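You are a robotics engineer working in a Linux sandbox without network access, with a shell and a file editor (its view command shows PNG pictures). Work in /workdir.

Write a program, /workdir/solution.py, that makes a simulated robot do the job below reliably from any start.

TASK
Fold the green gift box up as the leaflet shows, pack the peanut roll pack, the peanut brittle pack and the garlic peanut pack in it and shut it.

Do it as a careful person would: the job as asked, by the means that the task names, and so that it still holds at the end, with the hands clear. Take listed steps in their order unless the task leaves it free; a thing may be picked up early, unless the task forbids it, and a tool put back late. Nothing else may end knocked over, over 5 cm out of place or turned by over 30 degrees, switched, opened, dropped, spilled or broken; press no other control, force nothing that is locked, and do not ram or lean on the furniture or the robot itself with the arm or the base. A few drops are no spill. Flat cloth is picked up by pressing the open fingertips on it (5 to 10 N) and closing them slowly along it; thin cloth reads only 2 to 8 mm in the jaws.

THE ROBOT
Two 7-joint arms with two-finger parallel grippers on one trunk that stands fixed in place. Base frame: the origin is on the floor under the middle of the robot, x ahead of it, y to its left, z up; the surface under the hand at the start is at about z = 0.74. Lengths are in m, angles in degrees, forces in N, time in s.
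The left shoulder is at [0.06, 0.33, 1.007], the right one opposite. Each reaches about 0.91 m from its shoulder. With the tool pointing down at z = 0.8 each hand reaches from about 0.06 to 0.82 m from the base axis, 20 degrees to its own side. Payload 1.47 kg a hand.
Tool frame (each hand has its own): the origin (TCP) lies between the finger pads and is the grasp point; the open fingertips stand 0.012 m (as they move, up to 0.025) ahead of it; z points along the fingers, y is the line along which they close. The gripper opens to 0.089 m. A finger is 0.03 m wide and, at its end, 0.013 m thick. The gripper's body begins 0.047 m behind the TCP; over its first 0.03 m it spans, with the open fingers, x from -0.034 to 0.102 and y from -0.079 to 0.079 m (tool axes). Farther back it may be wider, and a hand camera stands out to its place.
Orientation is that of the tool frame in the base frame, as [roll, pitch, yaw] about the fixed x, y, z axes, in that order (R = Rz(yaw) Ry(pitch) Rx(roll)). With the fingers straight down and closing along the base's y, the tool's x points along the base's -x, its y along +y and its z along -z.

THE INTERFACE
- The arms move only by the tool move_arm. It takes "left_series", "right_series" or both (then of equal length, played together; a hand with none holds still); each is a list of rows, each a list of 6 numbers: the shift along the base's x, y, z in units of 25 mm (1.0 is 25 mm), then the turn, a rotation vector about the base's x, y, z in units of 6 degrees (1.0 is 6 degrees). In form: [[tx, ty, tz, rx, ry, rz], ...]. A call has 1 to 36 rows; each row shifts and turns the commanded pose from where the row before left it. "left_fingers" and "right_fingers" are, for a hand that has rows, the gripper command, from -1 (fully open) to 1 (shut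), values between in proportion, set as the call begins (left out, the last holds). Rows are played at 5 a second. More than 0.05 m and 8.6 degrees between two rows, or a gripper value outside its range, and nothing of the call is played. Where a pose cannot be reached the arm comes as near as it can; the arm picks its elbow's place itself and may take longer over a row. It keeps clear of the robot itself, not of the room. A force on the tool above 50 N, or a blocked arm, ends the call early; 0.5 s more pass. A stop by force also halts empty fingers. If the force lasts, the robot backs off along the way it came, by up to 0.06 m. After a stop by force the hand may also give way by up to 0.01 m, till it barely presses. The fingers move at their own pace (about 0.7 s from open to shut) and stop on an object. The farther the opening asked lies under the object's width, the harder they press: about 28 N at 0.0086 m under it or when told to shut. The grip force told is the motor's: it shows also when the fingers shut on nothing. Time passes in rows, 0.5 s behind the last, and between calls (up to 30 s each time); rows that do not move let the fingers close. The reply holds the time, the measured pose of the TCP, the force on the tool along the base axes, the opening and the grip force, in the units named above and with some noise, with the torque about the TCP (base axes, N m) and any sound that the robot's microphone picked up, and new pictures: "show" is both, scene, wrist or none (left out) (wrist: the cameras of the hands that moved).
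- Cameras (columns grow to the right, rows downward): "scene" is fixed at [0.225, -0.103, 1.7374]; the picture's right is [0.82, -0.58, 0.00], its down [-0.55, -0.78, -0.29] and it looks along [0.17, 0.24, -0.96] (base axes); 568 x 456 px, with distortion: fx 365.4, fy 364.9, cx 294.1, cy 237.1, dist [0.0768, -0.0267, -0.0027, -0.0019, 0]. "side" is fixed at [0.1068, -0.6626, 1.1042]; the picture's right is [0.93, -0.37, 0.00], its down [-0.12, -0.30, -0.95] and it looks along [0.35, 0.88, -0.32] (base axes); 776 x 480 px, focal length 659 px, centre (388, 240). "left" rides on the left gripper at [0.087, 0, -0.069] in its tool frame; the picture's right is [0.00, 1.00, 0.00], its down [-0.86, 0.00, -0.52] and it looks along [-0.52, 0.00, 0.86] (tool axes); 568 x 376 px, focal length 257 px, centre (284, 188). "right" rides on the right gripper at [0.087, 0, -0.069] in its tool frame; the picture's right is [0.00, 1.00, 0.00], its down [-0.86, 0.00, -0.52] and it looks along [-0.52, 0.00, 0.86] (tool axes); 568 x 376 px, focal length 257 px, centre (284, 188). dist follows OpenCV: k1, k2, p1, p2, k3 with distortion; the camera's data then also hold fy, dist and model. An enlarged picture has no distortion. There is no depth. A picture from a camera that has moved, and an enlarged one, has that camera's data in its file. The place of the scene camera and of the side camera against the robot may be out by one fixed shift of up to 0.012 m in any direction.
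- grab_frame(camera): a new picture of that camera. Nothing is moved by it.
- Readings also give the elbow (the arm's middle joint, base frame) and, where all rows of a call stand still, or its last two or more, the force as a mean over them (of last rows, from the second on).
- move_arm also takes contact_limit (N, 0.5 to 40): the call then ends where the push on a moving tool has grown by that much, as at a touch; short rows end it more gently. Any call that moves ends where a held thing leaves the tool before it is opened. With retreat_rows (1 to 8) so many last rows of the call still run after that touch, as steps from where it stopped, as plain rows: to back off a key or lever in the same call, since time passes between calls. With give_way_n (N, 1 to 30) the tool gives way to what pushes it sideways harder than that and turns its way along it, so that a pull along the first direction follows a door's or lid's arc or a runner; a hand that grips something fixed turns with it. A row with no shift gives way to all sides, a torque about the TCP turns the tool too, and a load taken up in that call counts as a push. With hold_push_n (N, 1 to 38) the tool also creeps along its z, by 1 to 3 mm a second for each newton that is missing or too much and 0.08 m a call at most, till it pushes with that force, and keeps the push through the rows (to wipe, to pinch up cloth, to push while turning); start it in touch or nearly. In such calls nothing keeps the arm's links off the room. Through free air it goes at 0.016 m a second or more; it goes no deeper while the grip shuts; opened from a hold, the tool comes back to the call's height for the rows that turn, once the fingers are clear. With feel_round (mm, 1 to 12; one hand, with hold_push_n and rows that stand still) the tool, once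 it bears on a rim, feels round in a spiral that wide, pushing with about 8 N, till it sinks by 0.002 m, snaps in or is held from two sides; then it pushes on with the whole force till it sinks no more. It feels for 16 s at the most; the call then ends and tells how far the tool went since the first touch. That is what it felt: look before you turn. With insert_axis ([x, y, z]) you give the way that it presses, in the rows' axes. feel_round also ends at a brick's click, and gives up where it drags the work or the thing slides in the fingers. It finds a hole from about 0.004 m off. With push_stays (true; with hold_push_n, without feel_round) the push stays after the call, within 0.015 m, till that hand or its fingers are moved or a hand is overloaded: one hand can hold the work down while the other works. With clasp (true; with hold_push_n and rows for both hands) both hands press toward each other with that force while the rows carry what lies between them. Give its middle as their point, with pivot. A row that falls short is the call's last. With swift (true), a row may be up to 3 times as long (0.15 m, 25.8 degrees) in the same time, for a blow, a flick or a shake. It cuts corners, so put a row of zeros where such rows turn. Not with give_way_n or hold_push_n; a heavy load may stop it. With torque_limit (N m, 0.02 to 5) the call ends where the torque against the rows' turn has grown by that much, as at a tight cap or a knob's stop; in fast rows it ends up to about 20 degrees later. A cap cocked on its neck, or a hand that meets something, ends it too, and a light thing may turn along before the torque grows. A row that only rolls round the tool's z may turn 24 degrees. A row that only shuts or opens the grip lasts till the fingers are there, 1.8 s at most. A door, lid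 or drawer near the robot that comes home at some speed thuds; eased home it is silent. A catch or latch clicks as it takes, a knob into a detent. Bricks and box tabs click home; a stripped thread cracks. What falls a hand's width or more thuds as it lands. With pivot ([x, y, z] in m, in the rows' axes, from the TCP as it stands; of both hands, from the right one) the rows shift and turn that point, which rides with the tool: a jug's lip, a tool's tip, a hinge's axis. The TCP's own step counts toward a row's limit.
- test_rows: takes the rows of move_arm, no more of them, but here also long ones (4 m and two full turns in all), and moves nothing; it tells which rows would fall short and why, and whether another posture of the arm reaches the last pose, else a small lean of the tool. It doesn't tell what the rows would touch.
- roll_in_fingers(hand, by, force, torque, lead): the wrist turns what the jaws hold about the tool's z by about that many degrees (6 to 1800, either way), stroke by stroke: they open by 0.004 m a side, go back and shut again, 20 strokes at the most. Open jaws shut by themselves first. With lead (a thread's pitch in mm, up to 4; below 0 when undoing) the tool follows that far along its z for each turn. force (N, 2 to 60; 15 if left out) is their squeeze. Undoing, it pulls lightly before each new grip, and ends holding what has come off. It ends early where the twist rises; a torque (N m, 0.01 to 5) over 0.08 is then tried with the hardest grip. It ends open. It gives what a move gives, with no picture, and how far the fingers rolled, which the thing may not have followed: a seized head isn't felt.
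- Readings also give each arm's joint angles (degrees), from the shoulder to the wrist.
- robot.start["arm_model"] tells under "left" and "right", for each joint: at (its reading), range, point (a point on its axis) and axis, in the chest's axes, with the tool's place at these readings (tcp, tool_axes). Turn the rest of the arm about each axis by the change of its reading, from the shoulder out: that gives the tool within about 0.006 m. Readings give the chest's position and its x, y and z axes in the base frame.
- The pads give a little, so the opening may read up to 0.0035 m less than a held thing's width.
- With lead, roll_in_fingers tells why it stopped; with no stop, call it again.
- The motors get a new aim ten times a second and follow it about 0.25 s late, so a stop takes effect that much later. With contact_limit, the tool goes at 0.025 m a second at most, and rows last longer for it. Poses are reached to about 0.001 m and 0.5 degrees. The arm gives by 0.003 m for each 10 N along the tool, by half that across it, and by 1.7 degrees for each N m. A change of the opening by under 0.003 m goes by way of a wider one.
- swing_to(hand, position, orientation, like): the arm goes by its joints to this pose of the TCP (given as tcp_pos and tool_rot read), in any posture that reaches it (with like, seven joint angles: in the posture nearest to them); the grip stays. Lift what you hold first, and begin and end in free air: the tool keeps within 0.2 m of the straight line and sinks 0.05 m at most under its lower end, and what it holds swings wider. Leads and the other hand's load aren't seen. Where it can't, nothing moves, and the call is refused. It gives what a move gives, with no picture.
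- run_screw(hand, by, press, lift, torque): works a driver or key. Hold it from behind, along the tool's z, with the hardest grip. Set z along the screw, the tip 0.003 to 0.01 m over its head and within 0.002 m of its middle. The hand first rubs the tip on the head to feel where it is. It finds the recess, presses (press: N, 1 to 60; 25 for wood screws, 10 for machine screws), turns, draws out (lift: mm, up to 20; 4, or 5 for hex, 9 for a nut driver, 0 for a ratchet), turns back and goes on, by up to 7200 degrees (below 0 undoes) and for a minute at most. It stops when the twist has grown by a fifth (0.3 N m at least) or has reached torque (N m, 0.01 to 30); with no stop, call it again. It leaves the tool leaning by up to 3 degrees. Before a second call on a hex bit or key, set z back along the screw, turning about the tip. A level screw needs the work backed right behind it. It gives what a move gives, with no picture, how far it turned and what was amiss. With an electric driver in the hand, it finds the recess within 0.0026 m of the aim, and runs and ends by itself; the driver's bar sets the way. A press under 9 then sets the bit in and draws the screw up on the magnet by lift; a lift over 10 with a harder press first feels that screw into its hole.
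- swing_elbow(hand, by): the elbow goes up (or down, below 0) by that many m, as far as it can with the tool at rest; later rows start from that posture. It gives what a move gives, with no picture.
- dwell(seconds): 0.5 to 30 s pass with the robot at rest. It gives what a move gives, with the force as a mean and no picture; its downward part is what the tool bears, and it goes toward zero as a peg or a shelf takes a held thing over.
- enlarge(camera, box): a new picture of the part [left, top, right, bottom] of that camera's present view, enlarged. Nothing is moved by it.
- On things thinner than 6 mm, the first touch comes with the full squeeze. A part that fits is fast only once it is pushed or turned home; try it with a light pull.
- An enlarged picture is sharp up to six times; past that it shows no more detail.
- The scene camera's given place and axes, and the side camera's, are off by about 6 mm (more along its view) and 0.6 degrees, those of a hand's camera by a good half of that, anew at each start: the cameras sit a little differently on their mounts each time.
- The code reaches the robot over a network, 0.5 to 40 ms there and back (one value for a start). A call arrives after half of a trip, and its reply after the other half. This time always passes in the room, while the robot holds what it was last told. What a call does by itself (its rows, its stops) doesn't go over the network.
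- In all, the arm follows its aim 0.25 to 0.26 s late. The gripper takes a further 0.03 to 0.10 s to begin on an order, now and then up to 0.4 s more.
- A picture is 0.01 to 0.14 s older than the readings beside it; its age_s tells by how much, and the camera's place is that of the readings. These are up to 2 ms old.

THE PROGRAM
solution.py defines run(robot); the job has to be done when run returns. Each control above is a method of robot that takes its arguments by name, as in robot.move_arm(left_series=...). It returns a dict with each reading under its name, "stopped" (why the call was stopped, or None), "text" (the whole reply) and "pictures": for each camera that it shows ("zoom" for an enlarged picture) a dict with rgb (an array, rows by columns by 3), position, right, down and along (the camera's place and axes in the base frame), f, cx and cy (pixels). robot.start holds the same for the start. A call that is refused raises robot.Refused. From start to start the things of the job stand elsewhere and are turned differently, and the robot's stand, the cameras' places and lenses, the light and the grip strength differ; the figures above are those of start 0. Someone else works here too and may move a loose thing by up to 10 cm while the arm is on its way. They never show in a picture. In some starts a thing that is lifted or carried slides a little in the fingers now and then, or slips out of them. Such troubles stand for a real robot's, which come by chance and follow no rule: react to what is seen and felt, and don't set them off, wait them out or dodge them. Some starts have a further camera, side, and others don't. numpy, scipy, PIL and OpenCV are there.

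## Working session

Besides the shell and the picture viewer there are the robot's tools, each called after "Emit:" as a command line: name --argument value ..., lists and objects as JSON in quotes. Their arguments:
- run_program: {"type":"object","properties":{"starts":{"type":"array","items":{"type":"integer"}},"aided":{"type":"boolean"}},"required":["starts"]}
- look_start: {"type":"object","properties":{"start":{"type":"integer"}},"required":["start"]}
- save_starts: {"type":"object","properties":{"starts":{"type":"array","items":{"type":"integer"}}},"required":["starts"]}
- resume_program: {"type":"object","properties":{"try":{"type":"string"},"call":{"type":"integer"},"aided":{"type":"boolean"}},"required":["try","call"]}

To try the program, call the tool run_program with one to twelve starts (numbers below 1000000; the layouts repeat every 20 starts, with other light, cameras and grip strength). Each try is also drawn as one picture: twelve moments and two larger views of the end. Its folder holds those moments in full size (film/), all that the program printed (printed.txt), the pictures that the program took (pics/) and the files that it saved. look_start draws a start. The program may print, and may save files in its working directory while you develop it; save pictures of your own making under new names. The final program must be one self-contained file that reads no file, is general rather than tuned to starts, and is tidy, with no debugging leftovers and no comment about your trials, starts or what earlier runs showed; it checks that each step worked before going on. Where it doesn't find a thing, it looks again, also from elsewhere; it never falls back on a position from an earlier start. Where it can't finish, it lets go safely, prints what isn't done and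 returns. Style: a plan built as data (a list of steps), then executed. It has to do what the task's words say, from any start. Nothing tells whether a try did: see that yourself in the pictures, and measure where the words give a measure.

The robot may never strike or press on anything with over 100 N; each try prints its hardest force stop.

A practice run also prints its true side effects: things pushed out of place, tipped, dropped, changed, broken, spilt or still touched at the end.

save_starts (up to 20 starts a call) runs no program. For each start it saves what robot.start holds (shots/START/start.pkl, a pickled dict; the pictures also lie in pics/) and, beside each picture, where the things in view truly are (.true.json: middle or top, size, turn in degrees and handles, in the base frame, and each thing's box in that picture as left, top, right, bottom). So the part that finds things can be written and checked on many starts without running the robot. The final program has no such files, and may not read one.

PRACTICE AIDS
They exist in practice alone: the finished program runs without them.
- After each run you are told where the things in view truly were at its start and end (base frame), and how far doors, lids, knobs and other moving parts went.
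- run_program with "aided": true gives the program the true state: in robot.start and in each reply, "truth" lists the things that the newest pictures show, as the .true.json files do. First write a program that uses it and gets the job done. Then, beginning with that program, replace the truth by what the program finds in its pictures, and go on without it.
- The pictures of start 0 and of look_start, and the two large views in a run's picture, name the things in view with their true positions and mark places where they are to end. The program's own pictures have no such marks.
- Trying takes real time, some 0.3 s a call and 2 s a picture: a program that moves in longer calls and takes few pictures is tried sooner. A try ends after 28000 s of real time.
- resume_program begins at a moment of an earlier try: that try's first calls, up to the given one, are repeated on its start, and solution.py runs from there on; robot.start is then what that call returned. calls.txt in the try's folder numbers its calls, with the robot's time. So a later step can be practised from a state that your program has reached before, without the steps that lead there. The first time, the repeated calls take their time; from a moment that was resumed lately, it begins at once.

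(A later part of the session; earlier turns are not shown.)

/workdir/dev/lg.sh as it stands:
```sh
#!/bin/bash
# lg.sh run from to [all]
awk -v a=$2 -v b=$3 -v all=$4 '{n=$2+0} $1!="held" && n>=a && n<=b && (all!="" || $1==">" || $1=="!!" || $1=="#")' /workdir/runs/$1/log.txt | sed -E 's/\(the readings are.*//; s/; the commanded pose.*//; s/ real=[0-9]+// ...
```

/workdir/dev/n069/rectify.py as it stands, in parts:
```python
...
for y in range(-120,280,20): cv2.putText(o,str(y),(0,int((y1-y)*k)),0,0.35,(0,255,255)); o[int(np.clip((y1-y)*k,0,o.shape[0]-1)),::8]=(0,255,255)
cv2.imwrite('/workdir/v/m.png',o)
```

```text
truly, at the start (base frame, m): green gift box middle [0.363, 0.29, 0.741], turned -78.0 degrees; peanut roll pack middle [0.456, -0.16, 0.754], turned -3.0 degrees; green gift box inside top [0.367, 0.291, 0.742], turned -78.0 degrees; peanut brittle pack middle [0.463, -0.079, 0.754], turned -6.0 degrees; garlic peanut pack middle [0.471, 0.003, 0.754], turned -9.0 degrees; snack tray middle [0.463, -0.079, 0.746], turned -5.0 degrees; green gift box back wall middle [0.443, 0.307, 0.741], turned to -0.0 degrees (shut 90.0, open 0.0); green gift box right outer wall middle [0.388, 0.171, 0.741], turned to -0.0 degrees (shut 90.0, open 0.0); green gift box right back ear middle [0.465, 0.195, 0.741], turned to 0.0 degrees (shut 90.0, open 0.0); green gift box front wall middle [0.283, 0.274, 0.741], turned to 0.0 degrees (shut 90.0, open 0.0); green gift box right wall top middle [0.394, 0.141, 0.741], turned to 0.0 degrees (shut 90.0, open 0.0); green gift box right front ear middle [0.307, 0.162, 0.741], turned to -0.0 degrees (shut 90.0, open 0.0); green gift box right inner wall middle [0.4, 0.111, 0.741], turned to 0.0 degrees (shut 90.0, open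 0.0); green gift box lid middle [0.522, 0.323, 0.741], turned to -0.0 degrees (shut 90.0, open 0.0); green gift box left outer wall middle [0.338, 0.41, 0.741], turned to -0.0 degrees (shut 90.0, open 0.0); green gift box right lid wing middle [0.545, 0.219, 0.741], turned to 0.0 degrees (shut 90.0, open 0.0)
truly, at the end (base frame, m): green gift box middle [0.499, 0.196, 0.741], turned -82.0 degrees; peanut roll pack middle [0.498, 0.249, 0.752], turned -174.0 degrees; green gift box inside top [0.503, 0.196, 0.742], turned -82.0 degrees; peanut brittle pack middle [0.501, 0.208, 0.752], turned 6.0 degrees; garlic peanut pack middle [0.51, 0.151, 0.752], turned 7.0 degrees; green gift box left wall top middle [0.487, 0.286, 0.798], turned to 87.2 degrees (shut 90.0, open 0.0); green gift box right wall top middle [0.511, 0.105, 0.798], turned to 84.5 degrees (shut 90.0, open 0.0); green gift box left back ear middle [0.517, 0.29, 0.769], turned to 89.5 degrees (shut 90.0, open 0.0); green gift box left lid wing middle [0.49, 0.278, 0.775], turned to 96.1 degrees (shut 90.0, open 0.0); green gift box lid middle [0.501, 0.196, 0.796], turned to 93.9 degrees (shut 90.0, open 0.0); green gift box left inner wall middle [0.487, 0.283, 0.77], turned to 92.1 degrees (shut 90.0, open 0.0); green gift box left outer wall middle [0.486, 0.289, 0.77], turned to 89.5 degrees (shut 90.0, open 0.0); green gift box front wall middle [0.446, 0.189, 0.769], turned to 89.9 degrees (shut 90.0, open 0.0); green gift box tuck flap middle [0.449, 0.189, 0.768], turned to 85.4 degrees (shut 90.0, open 0.0); green gift box right front ear middle [0.481, 0.102, 0.768], turned to 89.5 degrees (shut 90.0, open 0.0); green gift box back wall middle [0.552, 0.203, 0.77], turned to 88.4 degrees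 (shut 90.0, open 0.0)
truly, parts that move: green gift box back wall turns from 90 (shut) to 0 (open) degrees: -0 at the start, -0.1 to 151.4 on the way, 88.4 at the end; green gift box right outer wall turns from 90 (shut) to 0 (open) degrees: -0 at the start, -0.1 to 90.4 on the way, 89.6 at the end; green gift box right back ear turns from 90 (shut) to 0 (open) degrees: 0 at the start, -13.6 to 152.8 on the way, 89.5 at the end; green gift box front wall turns from 90 (shut) to 0 (open) degrees: 0 at the start, 0 to 148.2 on the way, 89.9 at the end; green gift box right wall top turns from 90 (shut) to 0 (open) degrees: 0 at the start, -2.8 to 87.3 on the way, 84.5 at the end; green gift box right front ear turns from 90 (shut) to 0 (open) degrees: -0 at the start, -8.8 to 149.3 on the way, 89.5 at the end; green gift box right inner wall turns from 90 (shut) to 0 (open) degrees: 0 at the start, 0 to 136.3 on the way, 95.6 at the end; green gift box lid turns from 90 (shut) to 0 (open) degrees: -0 at the start, -54.1 to 93.9 on the way, 93.9 at the end
The box is folded, packed and shut.

start 1018: the program ran to its end; ended at 1154 s after 520 calls; force stops 0; side effects: none; picture: runs/075_start1018/film.png
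truly, at the start (base frame, m): green gift box middle [0.442, 0.178, 0.741], turned -114.0 degrees; peanut roll pack middle [0.439, -0.123, 0.754], turned -101.0 degrees; green gift box inside top [0.446, 0.177, 0.742], turned -114.0 degrees; peanut brittle pack middle [0.519, -0.142, 0.754], turned -104.0 degrees; garlic peanut pack middle [0.599, -0.161, 0.754], turned -107.0 degrees; green gift box front wall middle [0.367, 0.211, 0.741], turned to 0.0 degrees (shut 90.0, open 0.0); snack tray middle [0.519, -0.142, 0.746], turned -103.0 degrees; green gift box left front ear middle [0.414, 0.315, 0.741], turned to -0.0 degrees (shut 90.0, open 0.0); green gift box left outer wall middle [0.491, 0.29, 0.741], turned to -0.0 degrees (shut 90.0, open 0.0); green gift box left wall top middle [0.503, 0.318, 0.741], turned to 0.0 degrees (shut 90.0, open 0.0); green gift box back wall middle [0.518, 0.145, 0.741], turned to -0.0 degrees (shut 90.0, open 0.0); green gift box right front ear middle [0.323, 0.105, 0.741], turned to -0.0 degrees (shut 90.0, open 0.0); green gift box left inner wall middle [0.515, 0.346, 0.741], turned to 0.0 degrees (shut 90.0, open 0.0); green gift box left back ear middle [0.562, 0.251, 0.741], turned to 0.0 degrees (shut 90.0, open 0.0); green gift box right outer wall middle [0.394, 0.066, 0.741], turned to -0.0 degrees (shut 90.0, open 0.0); green gift box right inner wall middle [0.369, 0.01, 0.741], turned to 0.0 degrees (shut 90.0, open 0.0)
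truly, at the end (base frame, m): green gift box middle [0.477, 0.077, 0.741], turned -83.0 degrees; peanut roll pack middle [0.476, 0.132, 0.752], turned 7.0 degrees; green gift box inside top [0.481, 0.077, 0.742], turned -83.0 degrees; peanut brittle pack middle [0.479, 0.091, 0.752], turned 6.0 degrees; garlic peanut pack middle [0.487, 0.033, 0.752], turned 6.0 degrees; green gift box left wall top middle [0.466, 0.167, 0.798], turned to 86.4 degrees (shut 90.0, open 0.0); green gift box right wall top middle [0.488, -0.014, 0.798], turned to 85.0 degrees (shut 90.0, open 0.0); green gift box left back ear middle [0.498, 0.171, 0.77], turned to 89.4 degrees (shut 90.0, open 0.0); green gift box lid middle [0.483, 0.077, 0.797], turned to 96.0 degrees (shut 90.0, open 0.0); green gift box left lid wing middle [0.472, 0.161, 0.775], turned to 92.2 degrees (shut 90.0, open 0.0); green gift box front wall middle [0.422, 0.07, 0.769], turned to 86.2 degrees (shut 90.0, open 0.0); green gift box tuck flap middle [0.429, 0.071, 0.77], turned to 82.9 degrees (shut 90.0, open 0.0); green gift box left inner wall middle [0.466, 0.164, 0.77], turned to 92.9 degrees (shut 90.0, open 0.0); green gift box left outer wall middle [0.466, 0.17, 0.77], turned to 89.5 degrees (shut 90.0, open 0.0); green gift box right front ear middle [0.457, -0.018, 0.769], turned to 89.4 degrees (shut 90.0, open 0.0); green gift box right lid wing middle [0.492, -0.007, 0.775], turned to 91.0 degrees (shut 90.0, open 0.0)
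truly, parts that move: green gift box front wall turns from 90 (shut) to 0 (open) degrees: 0 at the start, 0 to 148.5 on the way, 86.2 at the end; green gift box left front ear turns from 90 (shut) to 0 (open) degrees: -0 at the start, -9.3 to 147.7 on the way, 89.4 at the end; green gift box left outer wall turns from 90 (shut) to 0 (open) degrees: -0 at the start, -0.1 to 92.7 on the way, 89.5 at the end; green gift box left wall top turns from 90 (shut) to 0 (open) degrees: 0 at the start, -2.9 to 88 on the way, 86.4 at the end; green gift box back wall turns from 90 (shut) to 0 (open) degrees: -0 at the start, -0.1 to 151 on the way, 85.3 at the end; green gift box right front ear turns from 90 (shut) to 0 (open) degrees: -0 at the start, -9.3 to 156.8 on the way, 89.4 at the end; green gift box left inner wall turns from 90 (shut) to 0 (open) degrees: 0 at the start, 0 to 139.6 on the way, 92.9 at the end; green gift box left back ear turns from 90 (shut) to 0 (open) degrees: 0 at the start, -14.1 to 140.8 on the way, 89.4 at the end
The box is folded, packed and shut.

start 1019: the program ran to its end; ended at 1105 s after 509 calls; force stops 0; side effects: none; picture: runs/075_start1019/film.png
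truly, at the start (base frame, m): green gift box middle [0.452, 0.217, 0.741], turned -35.0 degrees; peanut roll pack middle [0.449, -0.182, 0.754], turned -17.0 degrees; green gift box inside top [0.454, 0.22, 0.742], turned -35.0 degrees; peanut brittle pack middle [0.476, -0.105, 0.754], turned -20.0 degrees; garlic peanut pack middle [0.502, -0.027, 0.754], turned -23.0 degrees; green gift box back wall middle [0.499, 0.284, 0.741], turned to -0.0 degrees (shut 90.0, open 0.0); green gift box lid middle [0.545, 0.351, 0.741], turned to -0.0 degrees (shut 90.0, open 0.0); green gift box left back ear middle [0.404, 0.348, 0.741], turned to 0.0 degrees (shut 90.0, open 0.0); green gift box left lid wing middle [0.458, 0.412, 0.741], turned to 0.0 degrees (shut 90.0, open 0.0); green gift box left outer wall middle [0.352, 0.286, 0.741], turned to -0.0 degrees (shut 90.0, open 0.0); green gift box tuck flap middle [0.589, 0.415, 0.741], turned to -0.0 degrees (shut 90.0, open 0.0); green gift box left wall top middle [0.326, 0.303, 0.741], turned to 0.0 degrees (shut 90.0, open 0.0); green gift box right back ear middle [0.592, 0.218, 0.741], turned to 0.0 degrees (shut 90.0, open 0.0); green gift box right lid wing middle [0.633, 0.292, 0.741], turned to 0.0 degrees (shut 90.0, open 0.0); green gift box left inner wall middle [0.301, 0.321, 0.741], turned to 0.0 degrees (shut 90.0, open 0.0); green gift box front wall middle [0.406, 0.149, 0.741], turned to 0.0 degrees (shut 90.0, open 0.0)
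truly, at the end (base frame, m): green gift box middle [0.49, 0.166, 0.741], turned -84.0 degrees; peanut roll pack middle [0.494, 0.221, 0.752], turned -175.0 degrees; green gift box inside top [0.493, 0.166, 0.742], turned -84.0 degrees; peanut brittle pack middle [0.498, 0.181, 0.752], turned 5.0 degrees; garlic peanut pack middle [0.505, 0.12, 0.752], turned 6.0 degrees; green gift box left wall top middle [0.48, 0.257, 0.798], turned to 86.5 degrees (shut 90.0, open 0.0); green gift box right wall top middle [0.499, 0.075, 0.798], turned to 85.0 degrees (shut 90.0, open 0.0); green gift box left back ear middle [0.512, 0.26, 0.769], turned to 89.4 degrees (shut 90.0, open 0.0); green gift box lid middle [0.494, 0.166, 0.796], turned to 95.7 degrees (shut 90.0, open 0.0); green gift box left lid wing middle [0.485, 0.251, 0.775], turned to 89.0 degrees (shut 90.0, open 0.0); green gift box front wall middle [0.435, 0.16, 0.769], turned to 86.7 degrees (shut 90.0, open 0.0); green gift box left inner wall middle [0.48, 0.254, 0.77], turned to 92.7 degrees (shut 90.0, open 0.0); green gift box left outer wall middle [0.48, 0.259, 0.77], turned to 89.5 degrees (shut 90.0, open 0.0); green gift box right front ear middle [0.467, 0.072, 0.769], turned to 89.4 degrees (shut 90.0, open 0.0); green gift box tuck flap middle [0.44, 0.161, 0.768], turned to 83.3 degrees (shut 90.0, open 0.0); green gift box right lid wing middle [0.502, 0.081, 0.775], turned to 88.2 degrees (shut 90.0, open 0.0)
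truly, parts that move: green gift box back wall turns from 90 (shut) to 0 (open) degrees: -0 at the start, -0 to 149.5 on the way, 86.5 at the end; green gift box lid turns from 90 (shut) to 0 (open) degrees: -0 at the start, -54.7 to 95.7 on the way, 95.7 at the end; green gift box left back ear turns from 90 (shut) to 0 (open) degrees: 0 at the start, -11.8 to 153.3 on the way, 89.4 at the end; green gift box left lid wing turns from 90 (shut) to 0 (open) degrees: 0 at the start, 0 to 145.1 on the way, 89 at the end; green gift box left outer wall turns from 90 (shut) to 0 (open) degrees: -0 at the start, -0.1 to 93.1 on the way, 89.5 at the end; green gift box tuck flap turns from 90 (shut) to 0 (open) degrees: -0 at the start, -39.1 to 133.2 on the way, 83.3 at the end; green gift box left wall top turns from 90 (shut) to 0 (open) degrees: 0 at the start, -3 to 88.1 on the way, 86.5 at the end; green gift box right back ear turns from 90 (shut) to 0 (open) degrees: 0 at the start, -11.8 to 147.4 on the way, 89.4 at the end
Trying to stand the left inner wall up: swing_to was refused: it found no way there; nothing moved.
The box is folded, packed and shut.

start 1020: the program ran to its end; ended at 1168 s after 544 calls; force stops 1, the hardest at 50 N; side effects: none; picture: runs/075_start1020/film.png
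truly, at the start (base frame, m): green gift box middle [0.473, 0.224, 0.741], turned 19.0 degrees; peanut roll pack middle [0.395, -0.055, 0.754], turned -162.0 degrees; green gift box inside top [0.472, 0.228, 0.742], turned 19.0 degrees; peanut brittle pack middle [0.417, -0.134, 0.754], turned -165.0 degrees; garlic peanut pack middle [0.439, -0.213, 0.754], turned -168.0 degrees; green gift box left outer wall middle [0.358, 0.184, 0.741], turned to -0.0 degrees (shut 90.0, open 0.0); green gift box left front ear middle [0.392, 0.11, 0.741], turned to -0.0 degrees (shut 90.0, open 0.0); green gift box front wall middle [0.5, 0.147, 0.741], turned to 0.0 degrees (shut 90.0, open 0.0); green gift box left wall top middle [0.329, 0.173, 0.741], turned to 0.0 degrees (shut 90.0, open 0.0); green gift box left back ear middle [0.338, 0.262, 0.741], turned to 0.0 degrees (shut 90.0, open 0.0); green gift box back wall middle [0.446, 0.302, 0.741], turned to -0.0 degrees (shut 90.0, open 0.0); green gift box left inner wall middle [0.3, 0.163, 0.741], turned to 0.0 degrees (shut 90.0, open 0.0); snack tray middle [0.417, -0.134, 0.746], turned -164.0 degrees; green gift box right outer wall middle [0.588, 0.265, 0.741], turned to -0.0 degrees (shut 90.0, open 0.0); green gift box left lid wing middle [0.318, 0.344, 0.741], turned to 0.0 degrees (shut 90.0, open 0.0); green gift box right front ear middle [0.607, 0.186, 0.741], turned to -0.0 degrees (shut 90.0, open 0.0)
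truly, at the end (base frame, m): green gift box middle [0.497, 0.139, 0.741], turned -80.0 degrees; peanut roll pack middle [0.496, 0.194, 0.752], turned 10.0 degrees; green gift box inside top [0.501, 0.14, 0.742], turned -80.0 degrees; peanut brittle pack middle [0.502, 0.154, 0.752], turned 10.0 degrees; garlic peanut pack middle [0.512, 0.095, 0.752], turned 8.0 degrees; green gift box left wall top middle [0.482, 0.229, 0.798], turned to 86.7 degrees (shut 90.0, open 0.0); green gift box right wall top middle [0.512, 0.049, 0.798], turned to 84.7 degrees (shut 90.0, open 0.0); green gift box left back ear middle [0.513, 0.235, 0.769], turned to 89.4 degrees (shut 90.0, open 0.0); green gift box lid middle [0.502, 0.14, 0.796], turned to 96.0 degrees (shut 90.0, open 0.0); green gift box left lid wing middle [0.487, 0.223, 0.775], turned to 91.4 degrees (shut 90.0, open 0.0); green gift box front wall middle [0.444, 0.13, 0.769], turned to 89.1 degrees (shut 90.0, open 0.0); green gift box tuck flap middle [0.448, 0.131, 0.768], turned to 83.0 degrees (shut 90.0, open 0.0); green gift box left inner wall middle [0.482, 0.226, 0.77], turned to 92.6 degrees (shut 90.0, open 0.0); green gift box left outer wall middle [0.481, 0.232, 0.77], turned to 89.5 degrees (shut 90.0, open 0.0); green gift box right front ear middle [0.482, 0.044, 0.768], turned to 89.5 degrees (shut 90.0, open 0.0); green gift box back wall middle [0.552, 0.149, 0.77], turned to 86.2 degrees (shut 90.0, open 0.0)
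truly, parts that move: green gift box left outer wall turns from 90 (shut) to 0 (open) degrees: -0 at the start, -0.1 to 93.1 on the way, 89.5 at the end; green gift box left front ear turns from 90 (shut) to 0 (open) degrees: -0 at the start, -9 to 149.8 on the way, 89.5 at the end; green gift box front wall turns from 90 (shut) to 0 (open) degrees: 0 at the start, 0 to 148.6 on the way, 89.1 at the end; green gift box left wall top turns from 90 (shut) to 0 (open) degrees: 0 at the start, -3.1 to 88.2 on the way, 86.7 at the end; green gift box left back ear turns from 90 (shut) to 0 (open) degrees: 0 at the start, -14.3 to 152.7 on the way, 89.4 at the end; green gift box back wall turns from 90 (shut) to 0 (open) degrees: -0 at the start, -0.1 to 151.6 on the way, 86.2 at the end; green gift box left inner wall turns from 90 (shut) to 0 (open) degrees: 0 at the start, 0 to 139.2 on the way, 92.6 at the end; green gift box right outer wall turns from 90 (shut) to 0 (open) degrees: -0 at the start, -2.6 to 90.4 on the way, 89.6 at the end
Trying to move the box to a handy place for the long walls: stopped in row 6 (left hand): the force on the tool passed its limit at 50 N (the readings are from after the stop); the commanded pose is now the measured one.
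Trying to raise the back wall: swing_to was refused: it found no way there; nothing moved.
The box is folded, packed and shut.

start 1021: the program ran to its end; ended at 1146 s after 535 calls; force stops 0; side effects: none; picture: runs/075_start1021/film.png
truly, at the start (base frame, m): green gift box middle [0.328, 0.211, 0.741], turned -109.0 degrees; peanut roll pack middle [0.349, -0.26, 0.754], turned -21.0 degrees; green gift box inside top [0.332, 0.21, 0.742], turned -109.0 degrees; peanut brittle pack middle [0.381, -0.184, 0.754], turned -24.0 degrees; garlic peanut pack middle [0.414, -0.109, 0.754], turned -27.0 degrees; large pastry sheet middle [0.694, -0.17, 0.756]; snack tray middle [0.381, -0.184, 0.746], turned -23.0 degrees; blue pastry board middle [0.73, -0.17, 0.748], turned -90.0 degrees; green gift box back wall middle [0.405, 0.185, 0.741], turned to -0.0 degrees (shut 90.0, open 0.0); green gift box lid middle [0.482, 0.159, 0.741], turned to -0.0 degrees (shut 90.0, open 0.0); green gift box left back ear middle [0.441, 0.293, 0.741], turned to 0.0 degrees (shut 90.0, open 0.0); green gift box left lid wing middle [0.518, 0.259, 0.741], turned to 0.0 degrees (shut 90.0, open 0.0); green gift box right back ear middle [0.367, 0.077, 0.741], turned to 0.0 degrees (shut 90.0, open 0.0); green gift box left outer wall middle [0.367, 0.327, 0.741], turned to -0.0 degrees (shut 90.0, open 0.0); green gift box right lid wing middle [0.449, 0.058, 0.741], turned to 0.0 degrees (shut 90.0, open 0.0); green gift box tuck flap middle [0.555, 0.133, 0.741], turned to -0.0 degrees (shut 90.0, open 0.0)
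truly, at the end (base frame, m): green gift box middle [0.481, 0.109, 0.741], turned -80.0 degrees; peanut roll pack middle [0.482, 0.163, 0.752], turned -170.0 degrees; green gift box inside top [0.485, 0.11, 0.742], turned -80.0 degrees; peanut brittle pack middle [0.488, 0.123, 0.752], turned -170.0 degrees; garlic peanut pack middle [0.5, 0.063, 0.752], turned 10.0 degrees; green gift box left wall top middle [0.465, 0.199, 0.798], turned to 85.8 degrees (shut 90.0, open 0.0); green gift box right wall top middle [0.498, 0.019, 0.798], turned to 85.3 degrees (shut 90.0, open 0.0); green gift box left back ear middle [0.497, 0.204, 0.77], turned to 89.4 degrees (shut 90.0, open 0.0); gift box leaflet middle [0.755, 0.3, 0.873], turned -86.0 degrees; green gift box lid middle [0.487, 0.11, 0.796], turned to 97.1 degrees (shut 90.0, open 0.0); green gift box left lid wing middle [0.472, 0.194, 0.774], turned to 89.0 degrees (shut 90.0, open 0.0); green gift box front wall middle [0.429, 0.099, 0.769], turned to 90.1 degrees (shut 90.0, open 0.0); green gift box left inner wall middle [0.466, 0.196, 0.77], turned to 93.5 degrees (shut 90.0, open 0.0); green gift box left outer wall middle [0.465, 0.201, 0.77], turned to 89.5 degrees (shut 90.0, open 0.0); green gift box tuck flap middle [0.433, 0.1, 0.768], turned to 81.8 degrees (shut 90.0, open 0.0); green gift box right front ear middle [0.468, 0.014, 0.768], turned to 89.5 degrees (shut 90.0, open 0.0)
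truly, parts that move: green gift box back wall turns from 90 (shut) to 0 (open) degrees: -0 at the start, -0.1 to 149.2 on the way, 85.1 at the end; green gift box lid turns from 90 (shut) to 0 (open) degrees: -0 at the start, -54.6 to 97.1 on the way, 97.1 at the end; green gift box left back ear turns from 90 (shut) to 0 (open) degrees: 0 at the start, -11.1 to 153.6 on the way, 89.4 at the end; green gift box left lid wing turns from 90 (shut) to 0 (open) degrees: 0 at the start, -0.3 to 146.3 on the way, 89 at the end; green gift box right back ear turns from 90 (shut) to 0 (open) degrees: 0 at the start, -11.1 to 153.4 on the way, 89.4 at the end; green gift box left outer wall turns from 90 (shut) to 0 (open) degrees: -0 at the start, -0.1 to 92.8 on the way, 89.5 at the end; green gift box right lid wing turns from 90 (shut) to 0 (open) degrees: 0 at the start, 0 to 144.9 on the way, 87.8 at the end; green gift box tuck flap turns from 90 (shut) to 0 (open) degrees: -0 at the start, -37.5 to 133.4 on the way, 81.8 at the end
The box is folded, packed and shut.

start 1022: the program ran to its end; ended at 1120 s after 517 calls; force stops 0; side effects: none; picture: runs/075_start1022/film.png
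truly, at the start (base frame, m): green gift box middle [0.407, 0.302, 0.741], turned -94.0 degrees; peanut roll pack middle [0.55, -0.042, 0.754], turned 136.0 degrees; green gift box inside top [0.411, 0.302, 0.742], turned -94.0 degrees; peanut brittle pack middle [0.492, -0.099, 0.754], turned 133.0 degrees; garlic peanut pack middle [0.433, -0.156, 0.754], turned 130.0 degrees; snack tray middle [0.492, -0.099, 0.746], turned 134.0 degrees; green gift box left outer wall middle [0.416, 0.423, 0.741], turned to -0.0 degrees (shut 90.0, open 0.0); green gift box left back ear middle [0.496, 0.41, 0.741], turned to 0.0 degrees (shut 90.0, open 0.0); green gift box left wall top middle [0.418, 0.454, 0.741], turned to 0.0 degrees (shut 90.0, open 0.0); green gift box back wall middle [0.489, 0.296, 0.741], turned to -0.0 degrees (shut 90.0, open 0.0); green gift box left front ear middle [0.335, 0.422, 0.741], turned to -0.0 degrees (shut 90.0, open 0.0); green gift box left inner wall middle [0.421, 0.484, 0.741], turned to 0.0 degrees (shut 90.0, open 0.0); green gift box front wall middle [0.325, 0.308, 0.741], turned to 0.0 degrees (shut 90.0, open 0.0); green gift box left lid wing middle [0.579, 0.395, 0.741], turned to 0.0 degrees (shut 90.0, open 0.0); green gift box lid middle [0.569, 0.289, 0.741], turned to -0.0 degrees (shut 90.0, open 0.0); green gift box right inner wall middle [0.393, 0.119, 0.741], turned to 0.0 degrees (shut 90.0, open 0.0)
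truly, at the end (base frame, m): green gift box middle [0.488, 0.151, 0.741], turned -80.0 degrees; peanut roll pack middle [0.486, 0.21, 0.752], turned -172.0 degrees; green gift box inside top [0.492, 0.152, 0.742], turned -80.0 degrees; peanut brittle pack middle [0.493, 0.169, 0.752], turned -170.0 degrees; garlic peanut pack middle [0.501, 0.11, 0.752], turned -170.0 degrees; green gift box left wall top middle [0.473, 0.241, 0.798], turned to 87.7 degrees (shut 90.0, open 0.0); green gift box right wall top middle [0.503, 0.061, 0.798], turned to 84.8 degrees (shut 90.0, open 0.0); green gift box left back ear middle [0.505, 0.246, 0.77], turned to 89.4 degrees (shut 90.0, open 0.0); green gift box lid middle [0.494, 0.152, 0.796], turned to 96.2 degrees (shut 90.0, open 0.0); green gift box left lid wing middle [0.479, 0.236, 0.775], turned to 89.2 degrees (shut 90.0, open 0.0); green gift box front wall middle [0.434, 0.142, 0.769], turned to 87.1 degrees (shut 90.0, open 0.0); green gift box tuck flap middle [0.44, 0.143, 0.769], turned to 82.7 degrees (shut 90.0, open 0.0); green gift box left inner wall middle [0.473, 0.238, 0.77], turned to 91.5 degrees (shut 90.0, open 0.0); green gift box left outer wall middle [0.473, 0.243, 0.77], turned to 89.5 degrees (shut 90.0, open 0.0); green gift box right front ear middle [0.472, 0.056, 0.769], turned to 89.4 degrees (shut 90.0, open 0.0); green gift box back wall middle [0.543, 0.16, 0.77], turned to 85.7 degrees (shut 90.0, open 0.0)
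truly, parts that move: green gift box left outer wall turns from 90 (shut) to 0 (open) degrees: -0 at the start, -0.1 to 93.3 on the way, 89.5 at the end; green gift box left back ear turns from 90 (shut) to 0 (open) degrees: 0 at the start, -12.7 to 156 on the way, 89.4 at the end; green gift box left wall top turns from 90 (shut) to 0 (open) degrees: 0 at the start, -3 to 89.3 on the way, 87.7 at the end; green gift box back wall turns from 90 (shut) to 0 (open) degrees: -0 at the start, -0 to 150.4 on the way, 85.7 at the end; green gift box left front ear turns from 90 (shut) to 0 (open) degrees: -0 at the start, -9 to 146.5 on the way, 89.4 at the end; green gift box left inner wall turns from 90 (shut) to 0 (open) degrees: 0 at the start, 0 to 139.3 on the way, 91.5 at the end; green gift box front wall turns from 90 (shut) to 0 (open) degrees: 0 at the start, -0.1 to 148.3 on the way, 87.1 at the end; green gift box left lid wing turns from 90 (shut) to 0 (open) degrees: 0 at the start, -1.4 to 152 on the way, 89.2 at the end
The box is folded, packed and shut.

start 1023: the program ran to its end; ended at 1076 s after 489 calls; force stops 0; side effects: none; picture: runs/075_start1023/film.png
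truly, at the start (base frame, m): green gift box middle [0.397, 0.196, 0.741], turned -76.0 degrees; peanut roll pack middle [0.473, -0.285, 0.754], turned 52.0 degrees; green gift box inside top [0.401, 0.197, 0.742], turned -76.0 degrees; peanut brittle pack middle [0.411, -0.232, 0.754], turned 49.0 degrees; garlic peanut pack middle [0.348, -0.179, 0.754], turned 46.0 degrees; large pastry sheet middle [0.694, -0.27, 0.756]; snack tray middle [0.411, -0.232, 0.746], turned 50.0 degrees; blue pastry board middle [0.73, -0.27, 0.748], turned -90.0 degrees; green gift box back wall middle [0.477, 0.216, 0.741], turned to -0.0 degrees (shut 90.0, open 0.0); green gift box right outer wall middle [0.428, 0.078, 0.741], turned to -0.0 degrees (shut 90.0, open 0.0); green gift box right back ear middle [0.504, 0.105, 0.741], turned to 0.0 degrees (shut 90.0, open 0.0); green gift box front wall middle [0.318, 0.176, 0.741], turned to 0.0 degrees (shut 90.0, open 0.0); green gift box right wall top middle [0.435, 0.048, 0.741], turned to 0.0 degrees (shut 90.0, open 0.0); green gift box right front ear middle [0.348, 0.065, 0.741], turned to -0.0 degrees (shut 90.0, open 0.0); green gift box lid middle [0.555, 0.236, 0.741], turned to -0.0 degrees (shut 90.0, open 0.0); green gift box right inner wall middle [0.443, 0.018, 0.741], turned to 0.0 degrees (shut 90.0, open 0.0)
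truly, at the end (base frame, m): green gift box middle [0.49, 0.035, 0.741], turned -83.0 degrees; peanut roll pack middle [0.494, 0.086, 0.752], turned -174.0 degrees; green gift box inside top [0.493, 0.035, 0.742], turned -83.0 degrees; peanut brittle pack middle [0.497, 0.045, 0.752], turned -174.0 degrees; garlic peanut pack middle [0.505, -0.012, 0.752], turned -174.0 degrees; green gift box left wall top middle [0.479, 0.125, 0.798], turned to 86.6 degrees (shut 90.0, open 0.0); green gift box right wall top middle [0.5, -0.056, 0.798], turned to 85.6 degrees (shut 90.0, open 0.0); green gift box left back ear middle [0.511, 0.129, 0.77], turned to 89.4 degrees (shut 90.0, open 0.0); gift box leaflet middle [0.764, 0.102, 0.873], turned -93.0 degrees; green gift box left lid wing middle [0.484, 0.12, 0.775], turned to 89.0 degrees (shut 90.0, open 0.0); green gift box lid middle [0.495, 0.035, 0.796], turned to 96.5 degrees (shut 90.0, open 0.0); green gift box left inner wall middle [0.479, 0.123, 0.77], turned to 92.7 degrees (shut 90.0, open 0.0); green gift box left outer wall middle [0.479, 0.128, 0.77], turned to 89.5 degrees (shut 90.0, open 0.0); green gift box front wall middle [0.435, 0.028, 0.769], turned to 86.9 degrees (shut 90.0, open 0.0); green gift box tuck flap middle [0.441, 0.029, 0.768], turned to 82.4 degrees (shut 90.0, open 0.0); green gift box right front ear middle [0.469, -0.059, 0.769], turned to 89.4 degrees (shut 90.0, open 0.0)
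truly, parts that move: green gift box back wall turns from 90 (shut) to 0 (open) degrees: -0 at the start, -0.1 to 151.1 on the way, 85.7 at the end; green gift box right outer wall turns from 90 (shut) to 0 (open) degrees: -0 at the start, -0.1 to 90.5 on the way, 89.5 at the end; green gift box right back ear turns from 90 (shut) to 0 (open) degrees: 0 at the start, -12.9 to 148.7 on the way, 89.4 at the end; green gift box front wall turns from 90 (shut) to 0 (open) degrees: 0 at the start, -0.1 to 149.9 on the way, 86.9 at the end; green gift box right wall top turns from 90 (shut) to 0 (open) degrees: 0 at the start, -2.9 to 88.4 on the way, 85.6 at the end; green gift box right front ear turns from 90 (shut) to 0 (open) degrees: -0 at the start, -9.8 to 153.1 on the way, 89.4 at the end; green gift box lid turns from 90 (shut) to 0 (open) degrees: -0 at the start, -54.3 to 96.5 on the way, 96.5 at the end; green gift box right inner wall turns from 90 (shut) to 0 (open) degrees: 0 at the start, 0 to 134.3 on the way, 94.5 at the end
The box is folded, packed and shut.
```

```bash
cd /workdir; ls runs/075_start1012/film; python3 - <<'E'
import cv2,glob,numpy as np,json
im=cv2.imread('/workdir/runs/075_start1016/film.png'); print(im.shape)
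ims=[]
for s in range(1012,1024):
    f=sorted(glob.glob(f'/workdir/runs/075_start{s}/pics/*_right.png'))[-1]
    a=cv2.imread(f)[30:300,120:450]; a=cv2.resize(a,None,fx=1.15,fy=1.15,interpolation=cv2.INTER_CUBIC); cv2.putText(a,str(s),(5,20),0,.6,(255,255,255),2); ims.append(a)
cv2.imwrite('/workdir/v/m.png',np.vstack([np.hstack(ims[i:i+4]) for i in (0,4,8)]))
E
```

```text
00_0s.png
01_44s.png
02_77s.png
03_127s.png
04_181s.png
05_253s.png
06_367s.png
07_517s.png
08_710s.png
09_839s.png
10_982s.png
11_1147s.png
(1000, 1280, 3)
```

View /workdir/v/m.png

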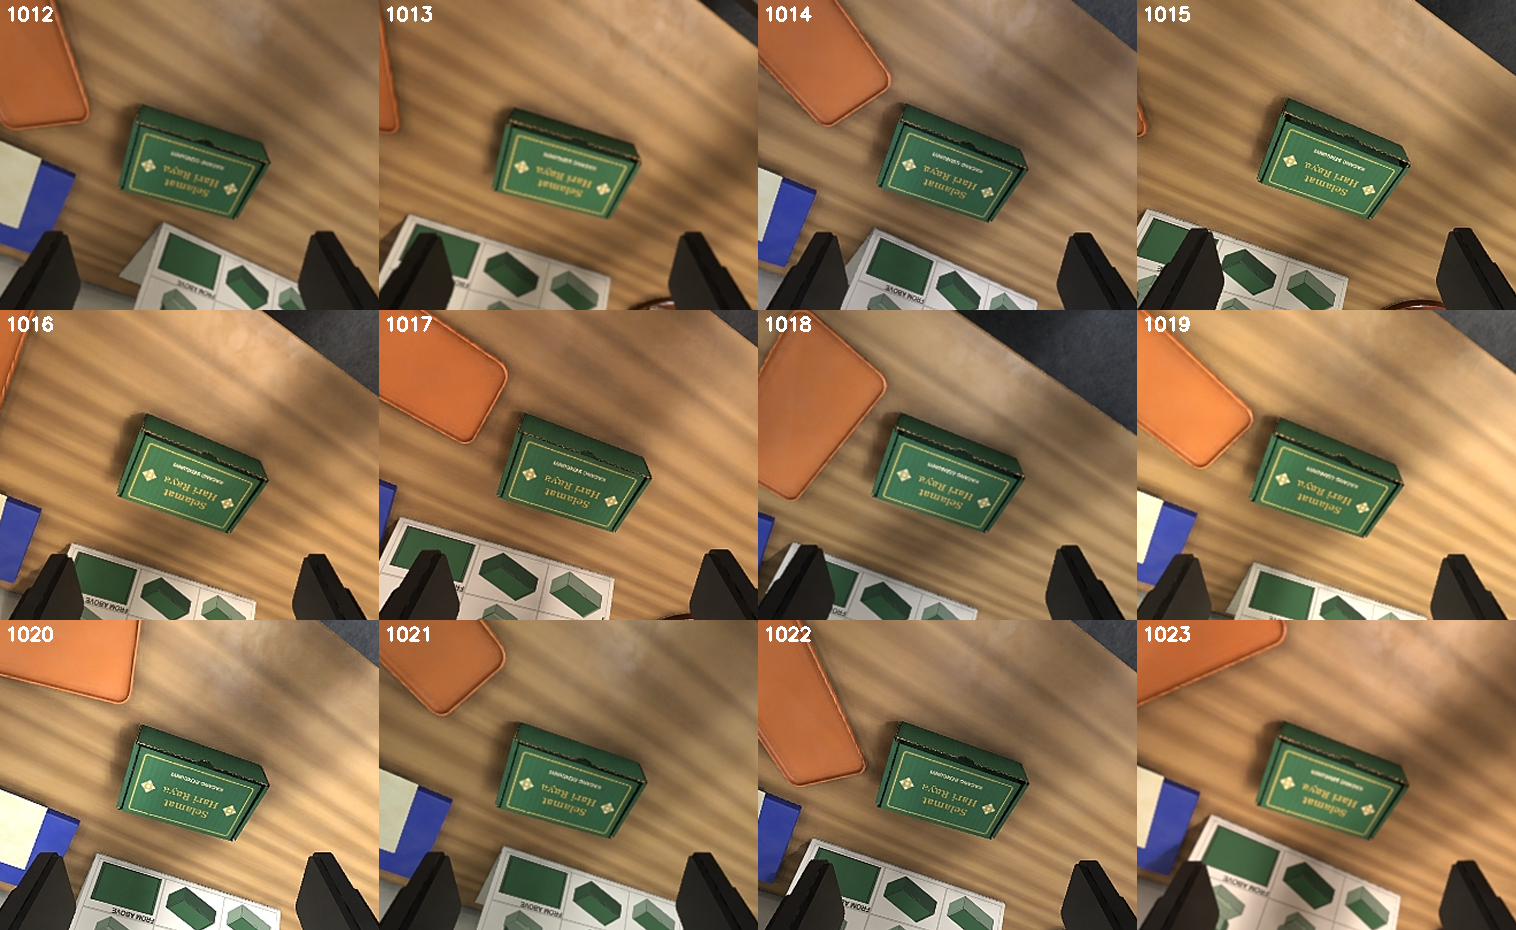

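View /workdir/runs/075_start1016/film.png

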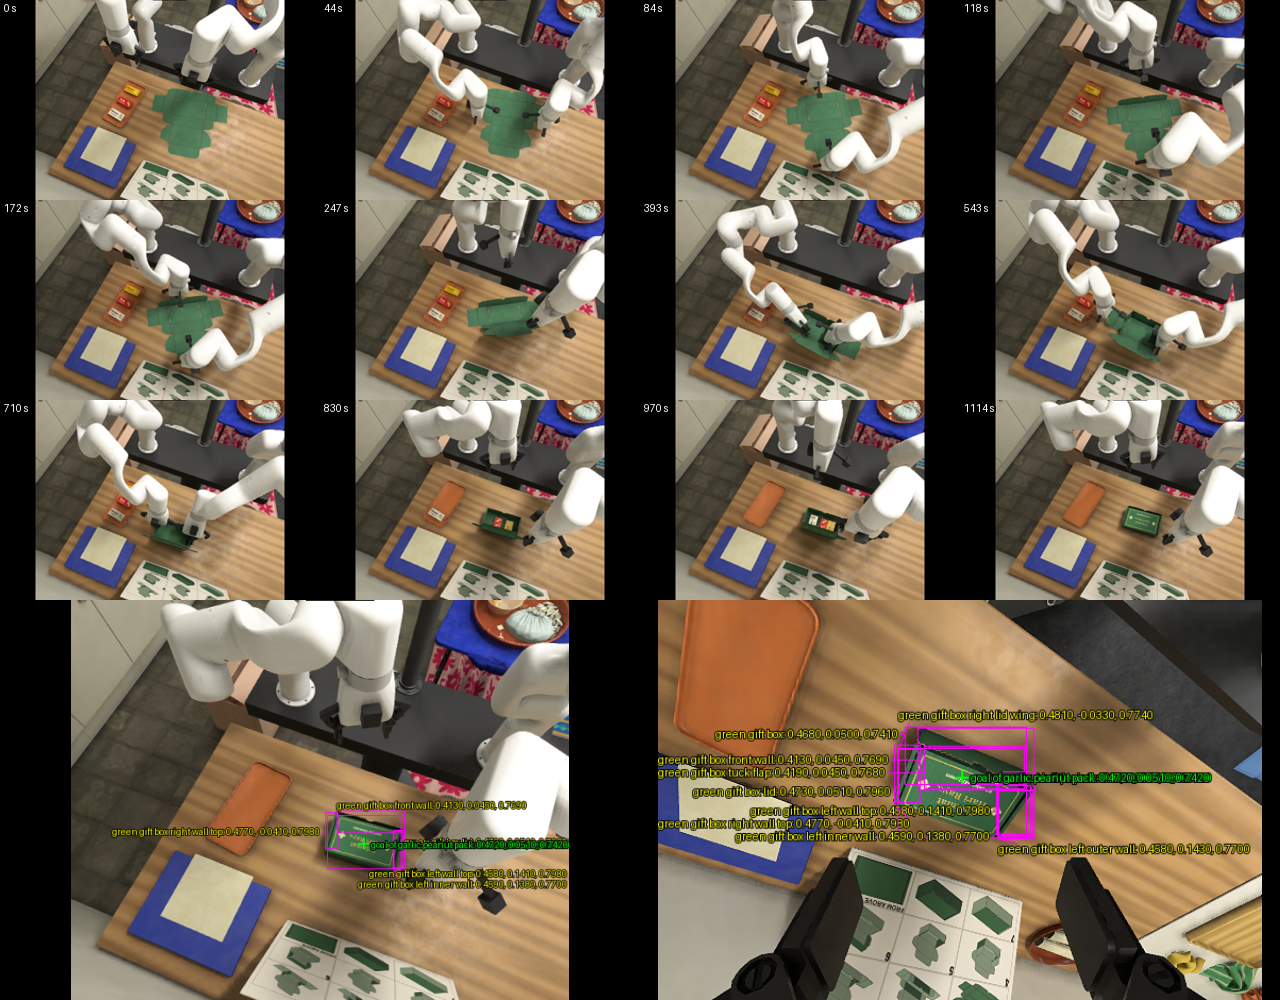

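```bash
cd /workdir; cp -r dev/n dev/n075; grep -l "50 N" runs/06[4-8]_*/log.txt runs/074*/log.txt; for r in 068_start72 068_start40 067_start40; do echo == $r; dev/lg.sh $r 15 62 all | cut -c1-200 | head -24; done; cat dev/n/place.py
```

```text
runs/067_start40/log.txt
runs/067_start55/log.txt
runs/067_start59/log.txt
runs/068_start59/log.txt
runs/068_start72/log.txt
== 068_start72
# 15 move box for long walls t=29
 e 20 left [-49 -11 21 161 4 29 -94] [-102 -42 81 157 58 49 -132]
 !! 25 row 3 (left hand): force on tool passed its limit at 50 N 
  25 halt [0 0 4] [0 -1 2] [35 283 1] [27 -124 1] 0.0 0.0 [-108 -23 91 158 46 30 -123] [11 60 50 80 -51 64 -45]
 = 27 (array([1.4, 2 ]), -1)
 > 39 look q1.00 [438 210 27] moved [-0.1 -0.2] -0 | E[-1.5 -0 ] 0 
# 39 move box for long walls t=75
 e 44 left [-43 -10 15 162 2 28 -92] [-102 -45 82 157 61 51 -134]
 !! 50 row 3 (left hand): force on tool passed its limit at 50 N 
  50 halt [0 1 1] [0 -1 2] [38 282 0] [23 -125 1] 0.0 0.0 [-110 -36 94 155 60 40 -133] [11 60 51 80 -51 64 -44]
 = 52 (array([0.6, 0.5]), -2)
== 068_start40
# 15 move box for long walls t=30
 e 20 left [-88 6 59 146 -14 31 -87] [-114 42 85 141 -60 53 -55]
 > 34 look q0.99 [450 170 -40] moved [-0.1 0 ] -0 | E[-0.7 0.8] -0 
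# 34 raise front wall t=74
 > 56 look q0.99 [450 171 -40] moved [-0.6 0.3] 0 F77 | E[-0.7 0.3] 0 
# 56 stand tuck flap up t=128
== 067_start40
# 15 move box for long walls t=30
 !! 24 row 8 (left hand): force on tool passed its limit at 50 N 
  24 halt [-1 0 2] [0 -1 2] [81 251 1] [-1 -148 1] 0.0 0.1 [-88 40 67 132 -57 47 -62] [4 62 57 83 -57 67 -26]
 = 26 (array([-3.7, -19.6]), -11)
 > 38 look q1.00 [473 225 20] moved [0.4 -0 ] 0 | E[0.6 0.7] -0 
# 38 move box for long walls t=78
 e 43 left [-91 6 63 146 -15 31 -86] [-114 42 86 142 -60 53 -54]
 > 57 look q0.99 [450 172 -40] moved [-1.3 1.1] 0 | E[-0.7 0.3] 0 
# 57 raise front wall t=123
# ---------------------------------------------------------------- where the box lies for each part of the job

MAP_ORIGIN, MAP_CELL, MAP_SHAPE = vec(0.1, -0.6), 0.005, (170, 270)
GRID = np.stack(np.meshgrid(np.arange(0.28, 0.645, 0.01), np.arange(-0.1, 0.425, 0.01), np.arange(-140, 21, 5.0),
                            indexing='ij'), axis=-1)
PLACES = GRID.reshape(-1, 3)

# poses: the hands' most awkward poses; rim, feet: points (x, y, room) of the card and of the fingers on the
# table, with the room that each of them needs
Stage = namedtuple('Stage', 'poses rim feet yaw')
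Room = namedtuple('Room', 'card feet')


def both(*arguments):
    return [(hand, sided(hand, *arguments)) for hand in HANDS]


def mirrored(right_half, room):
    return [(s * x, y, room) for x, y in right_half for s in (-1, 1)]


def rim_of(right_half):
    """Points all round an outline."""
    points = []
    for start, end in zip(right_half, right_half[1:]):
        points += list(np.linspace(start, end, int(np.ceil(np.linalg.norm(np.subtract(end, start)) / 0.04)), False))
    return mirrored(points + right_half[-1:], 0.012)


SIDE_OUTLINE = [(0.14, -0.06), (0.211, -0.049), (0.211, 0.049), (0.14, 0.06)]
BLANK_RIM = rim_of([(0.02, -0.11), (0.1, -0.11), (0.14, -0.093), *SIDE_OUTLINE, (0.135, 0.192), (0.075, 0.26),
                    (0.02, 0.2665)])
WALLS_RIM = rim_of([(0.02, -0.06), *SIDE_OUTLINE, (0.135, 0.1), (0.02, 0.11)])
BOX_RIM = rim_of([(0.02, -0.055), (0.094, -0.055), (0.094, 0.055), (0.02, 0.055)])
ROLL_POSE = ((0.091, 0.028, 0.02), -90, (0, -40))
WALLS_STAGE = Stage(
    [('right', FRONT_EDGE.inside(-0.012)), ('right', FRONT_EDGE.pose(-0.04, 0.02)), ('left', TUCK_EDGE.inside(-0.012)),
     ('right', Pose((0.19, 0, 0), 0, (15, 0))), ('left', Pose((-0.045, -0.07, 0.11), 0, (0, -25))),
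     ('left', Pose((-0.04, 0.03, 0.03), 90, (-12, 0)))],
    BLANK_RIM, [(0.028, -0.137, 0.025), (0.028, 0.293, 0.04)] + mirrored([(0.09, -0.05)], 0.02), -55)
SIDES_STAGE = Stage(
    both((0.238, 0, 0), 180) + both((0.15, 0.1, 0.04), -115, (45, 15))
    + [(hand, pose) for hand in HANDS for pose in (ear_pose(hand, -1, 80, 0), on_floor(hand), on_inner_wall(hand, 0))]
    + [('left', SIDE_FOOT.inside(0))],
    WALLS_RIM,
    mirrored([(0.238, 0)], 0.035) + mirrored([(0.2, 0.1), (0.15, 0.1), (0.05, 0.12), (0.15, -0.09)], 0.02), -90)
BOX_FEET = mirrored([(0.094, -0.055), (0.094, 0.055), (0, -0.06)], 0.03) + mirrored([(0.14, 0.13), (0.05, 0.13)], 0.02)
ROLL_STAGE = {
    hand: Stage([(hand, sided(hand, *ROLL_POSE)), (hand, standing_up(hand)[0]), (OTHER[hand], holder)],
                BOX_RIM, BOX_FEET + [(0.2 * SIGN[hand], 0, 0.025)], -90)
    for hand, holder in (('right', Pose((-0.098, 0, 0.055), 180)),
                         ('left', Pose((0.091, -0.012, 0.06), -90, (0, -12))))}
LID_STAGE = Stage(
    both((0.03, 0.06, 0.15), 180, (20, 0)) + both((0.15, 0.09, 0.12), -90, (45, 15))
    + [('right', Pose((-0.044, 0, 0.01), -90, (9, -8))), ('right', RIGHT_WALL),
       ('left', on_tuck({'back': 85}, 82, 62)), ('left', on_tuck({'back': 85}, 0, 5, 0.09)),
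       ('left', Pose((-0.02, 0.11, 0.22), 180)), ('left', Pose((-0.02, 0.06, 0.17), 180, (0, 14))),
       ('left', Pose((-0.02, -0.02, 0.07), 180, (0, -25)))],
    BOX_RIM, BOX_FEET, -85)


def placed(frames, point):
    c, s = cos(frames[:, 2]), sin(frames[:, 2])
    return np.stack([frames[:, 0] + c * point[0] - s * point[1], frames[:, 1] + s * point[0] + c * point[1]], axis=1)


def excess(amount, scale):
    return (np.maximum(amount, 0) / scale) ** 2


def strain(hand, pose, frames):
    """How hard the pose is for the arm, for each place of the box."""
    up = -attitude(pose.az, pose.lean)[:, 2]
    wrist = np.asarray(pose.point) + 0.271 * up
    arm = np.c_[placed(frames, wrist), np.full(len(frames), wrist[2])] - SHOULDER[hand]
    along = np.c_[placed(frames * (0, 0, 1), up), np.full(len(frames), up[2])]
    rise = np.sum(arm * along, axis=1)
    length = np.linalg.norm(arm, axis=1)
    stretch = np.hypot(np.sqrt(length ** 2 - rise ** 2) - 0.076, rise)
    az = MIDDLE_AZ[hand] + wrap(pose.az + frames[:, 2] - MIDDLE_AZ[hand])
    roll = wrist_roll(hand, az, arm[:, 0], arm[:, 1])
    across = np.linalg.norm(arm + SHOULDER[hand] - SHOULDER[OTHER[hand]], axis=1)
    near = np.linalg.norm(placed(frames, pose.point) - SHOULDER[hand][:2], axis=1)
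    return (excess(0.38 - across, 0.03) + excess(0.26 - across, 0.002) + excess(0.36 - near, 0.008)
            + excess(stretch - 0.55, 0.04) + excess(stretch - 0.615, 0.004) + excess(0.32 - stretch, 0.04)
            + excess(0.25 - stretch, 0.006) + excess(-182 - roll, 6) + excess(roll - 140, 6))


def crowding(room, rim, frames):
    """How far the points of the rim lack room on the table, for each place of the box; more room is welcome."""
    total = np.zeros(len(frames))
    for x, y, needed in rim:
        cells = ((placed(frames, (x, y)) - MAP_ORIGIN) / MAP_CELL).T
        lack = needed - ndimage.map_coordinates(room, cells, order=1, mode='nearest')
        total += excess(lack, 0.004) + excess(lack + 0.016, 0.016)
    return total


def room_in(free):
    """Distances to the nearest thing or edge; the card, unlike a finger, may stick out over the table's near edge."""
    x = MAP_ORIGIN[0] + MAP_CELL * np.arange(MAP_SHAPE[0])
    edge = x[np.argmax(free.any(axis=1))]
    brink = (x > max(edge - 0.07, 0.215)) & (x < edge + 0.015)
    return Room(*[MAP_CELL * (ndimage.distance_transform_edt(cells) - ndimage.distance_transform_edt(~cells))
                  for cells in (free | brink[:, None], free)])


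def stage_cost(room, stage, frames):
    return (sum(strain(hand, pose, frames) for hand, pose in stage.poses) + crowding(room.card, stage.rim, frames)
            + crowding(room.feet, stage.feet, frames) + ((frames[:, 2] - stage.yaw) / 25) ** 2)


def cheapest_ways(toll, entry):
    """For each place of the grid, the least sum of tolls on a way there, with the entry fee of where it begins."""
    toll = toll.reshape(GRID.shape[:3])
    total = entry.reshape(toll.shape) + toll
    for _ in range(50):
        total = np.minimum(total, ndimage.minimum_filter(total, 3) + toll)
    return total


def way_back(total, cell):
    """The places from the start to that cell."""
    cells = [np.array(cell)]
    while total[tuple(cells[-1])] > total.min():
        corner = np.maximum(cells[-1] - 1, 0)
        near = total[tuple(slice(low, middle + 2) for low, middle in zip(corner, cells[-1]))]
        cells.append(corner + np.unravel_index(np.argmin(near), near.shape))
    return GRID[tuple(np.transpose(cells[::-1]))]


def best_carry(room, stage, frame, box, gain, failed, shunned):
    """The best way to a better place for the stage, as (edges to clasp or None, places); None if none gains enough.

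    `failed` are the clasps that did not work and `shunned` the places where a pose was out of reach.
    """
    def cost_at(frames):
        return stage_cost(room, stage, frames) + sum(
            (gain + 6) * np.exp(-np.sum(((frames - place) / (0.03, 0.03, 8)) ** 2, axis=1)) for place in shunned)

    now = cost_at(np.array([frame]))[0]
    cost = cost_at(PLACES) if now > gain else np.zeros(1)
    if cost.min() > now - gain:
        return None
    flat = box['front'] < 30
    rim = BLANK_RIM if box['back'] < 30 else BOX_RIM if box['right outer'] > 30 else WALLS_RIM
    apart = np.linalg.norm((PLACES - frame) / (0.01, 0.01, 5), axis=1)
    tight, tolls, landings, ways = crowding(room.card, rim, PLACES), {}, {}, []
    for edges in CLASPS if flat else [None]:
        poses = [(e.hand, e.inside(-e.room)) for e in edges] if flat else [('right', front_pinch(box))]
        sliding_feet, landing_feet = ([(*e.inside(-out).point[:2], 0.02) for e in edges or ()]
                                      for out in (0.015, 0.027))
        tolls[edges] = (0.1 * sum(strain(hand, pose, PLACES) for hand, pose in poses) + 0.02 + 0.002 * apart
                        + 0.3 * (tight + crowding(room.feet, sliding_feet, PLACES)))
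        landings[edges] = 2 * crowding(room.feet, landing_feet, PLACES)
    cost = np.where(cost < now - gain, cost, 1e9)
    # The blank may take two carries, with a change of clasp between them.
    cost = np.min([cost] + [10 + landings[edges] + cheapest_ways(tolls[edges], cost).ravel()
                            for edges in tolls if flat], axis=0)
    for edges, toll in tolls.items():
        total = cheapest_ways(toll, np.where(apart == apart.min(), landings[edges], 1e9))
        worth = cost + total.ravel() + 30 * failed.count(edges)
        ways.append((worth.min(), edges, way_back(total, np.unravel_index(np.argmin(worth), total.shape))))
    worth, edges, way = min(ways, key=lambda option: option[0])
    if worth > now + 20:
        return None
    way = ndimage.uniform_filter1d(np.r_[[frame] * 2, way[1:-1], [way[-1]] * 3], 5, axis=0, mode='nearest')
    return edges, [tuple(place) for place in way[::-2][::-1]]
```

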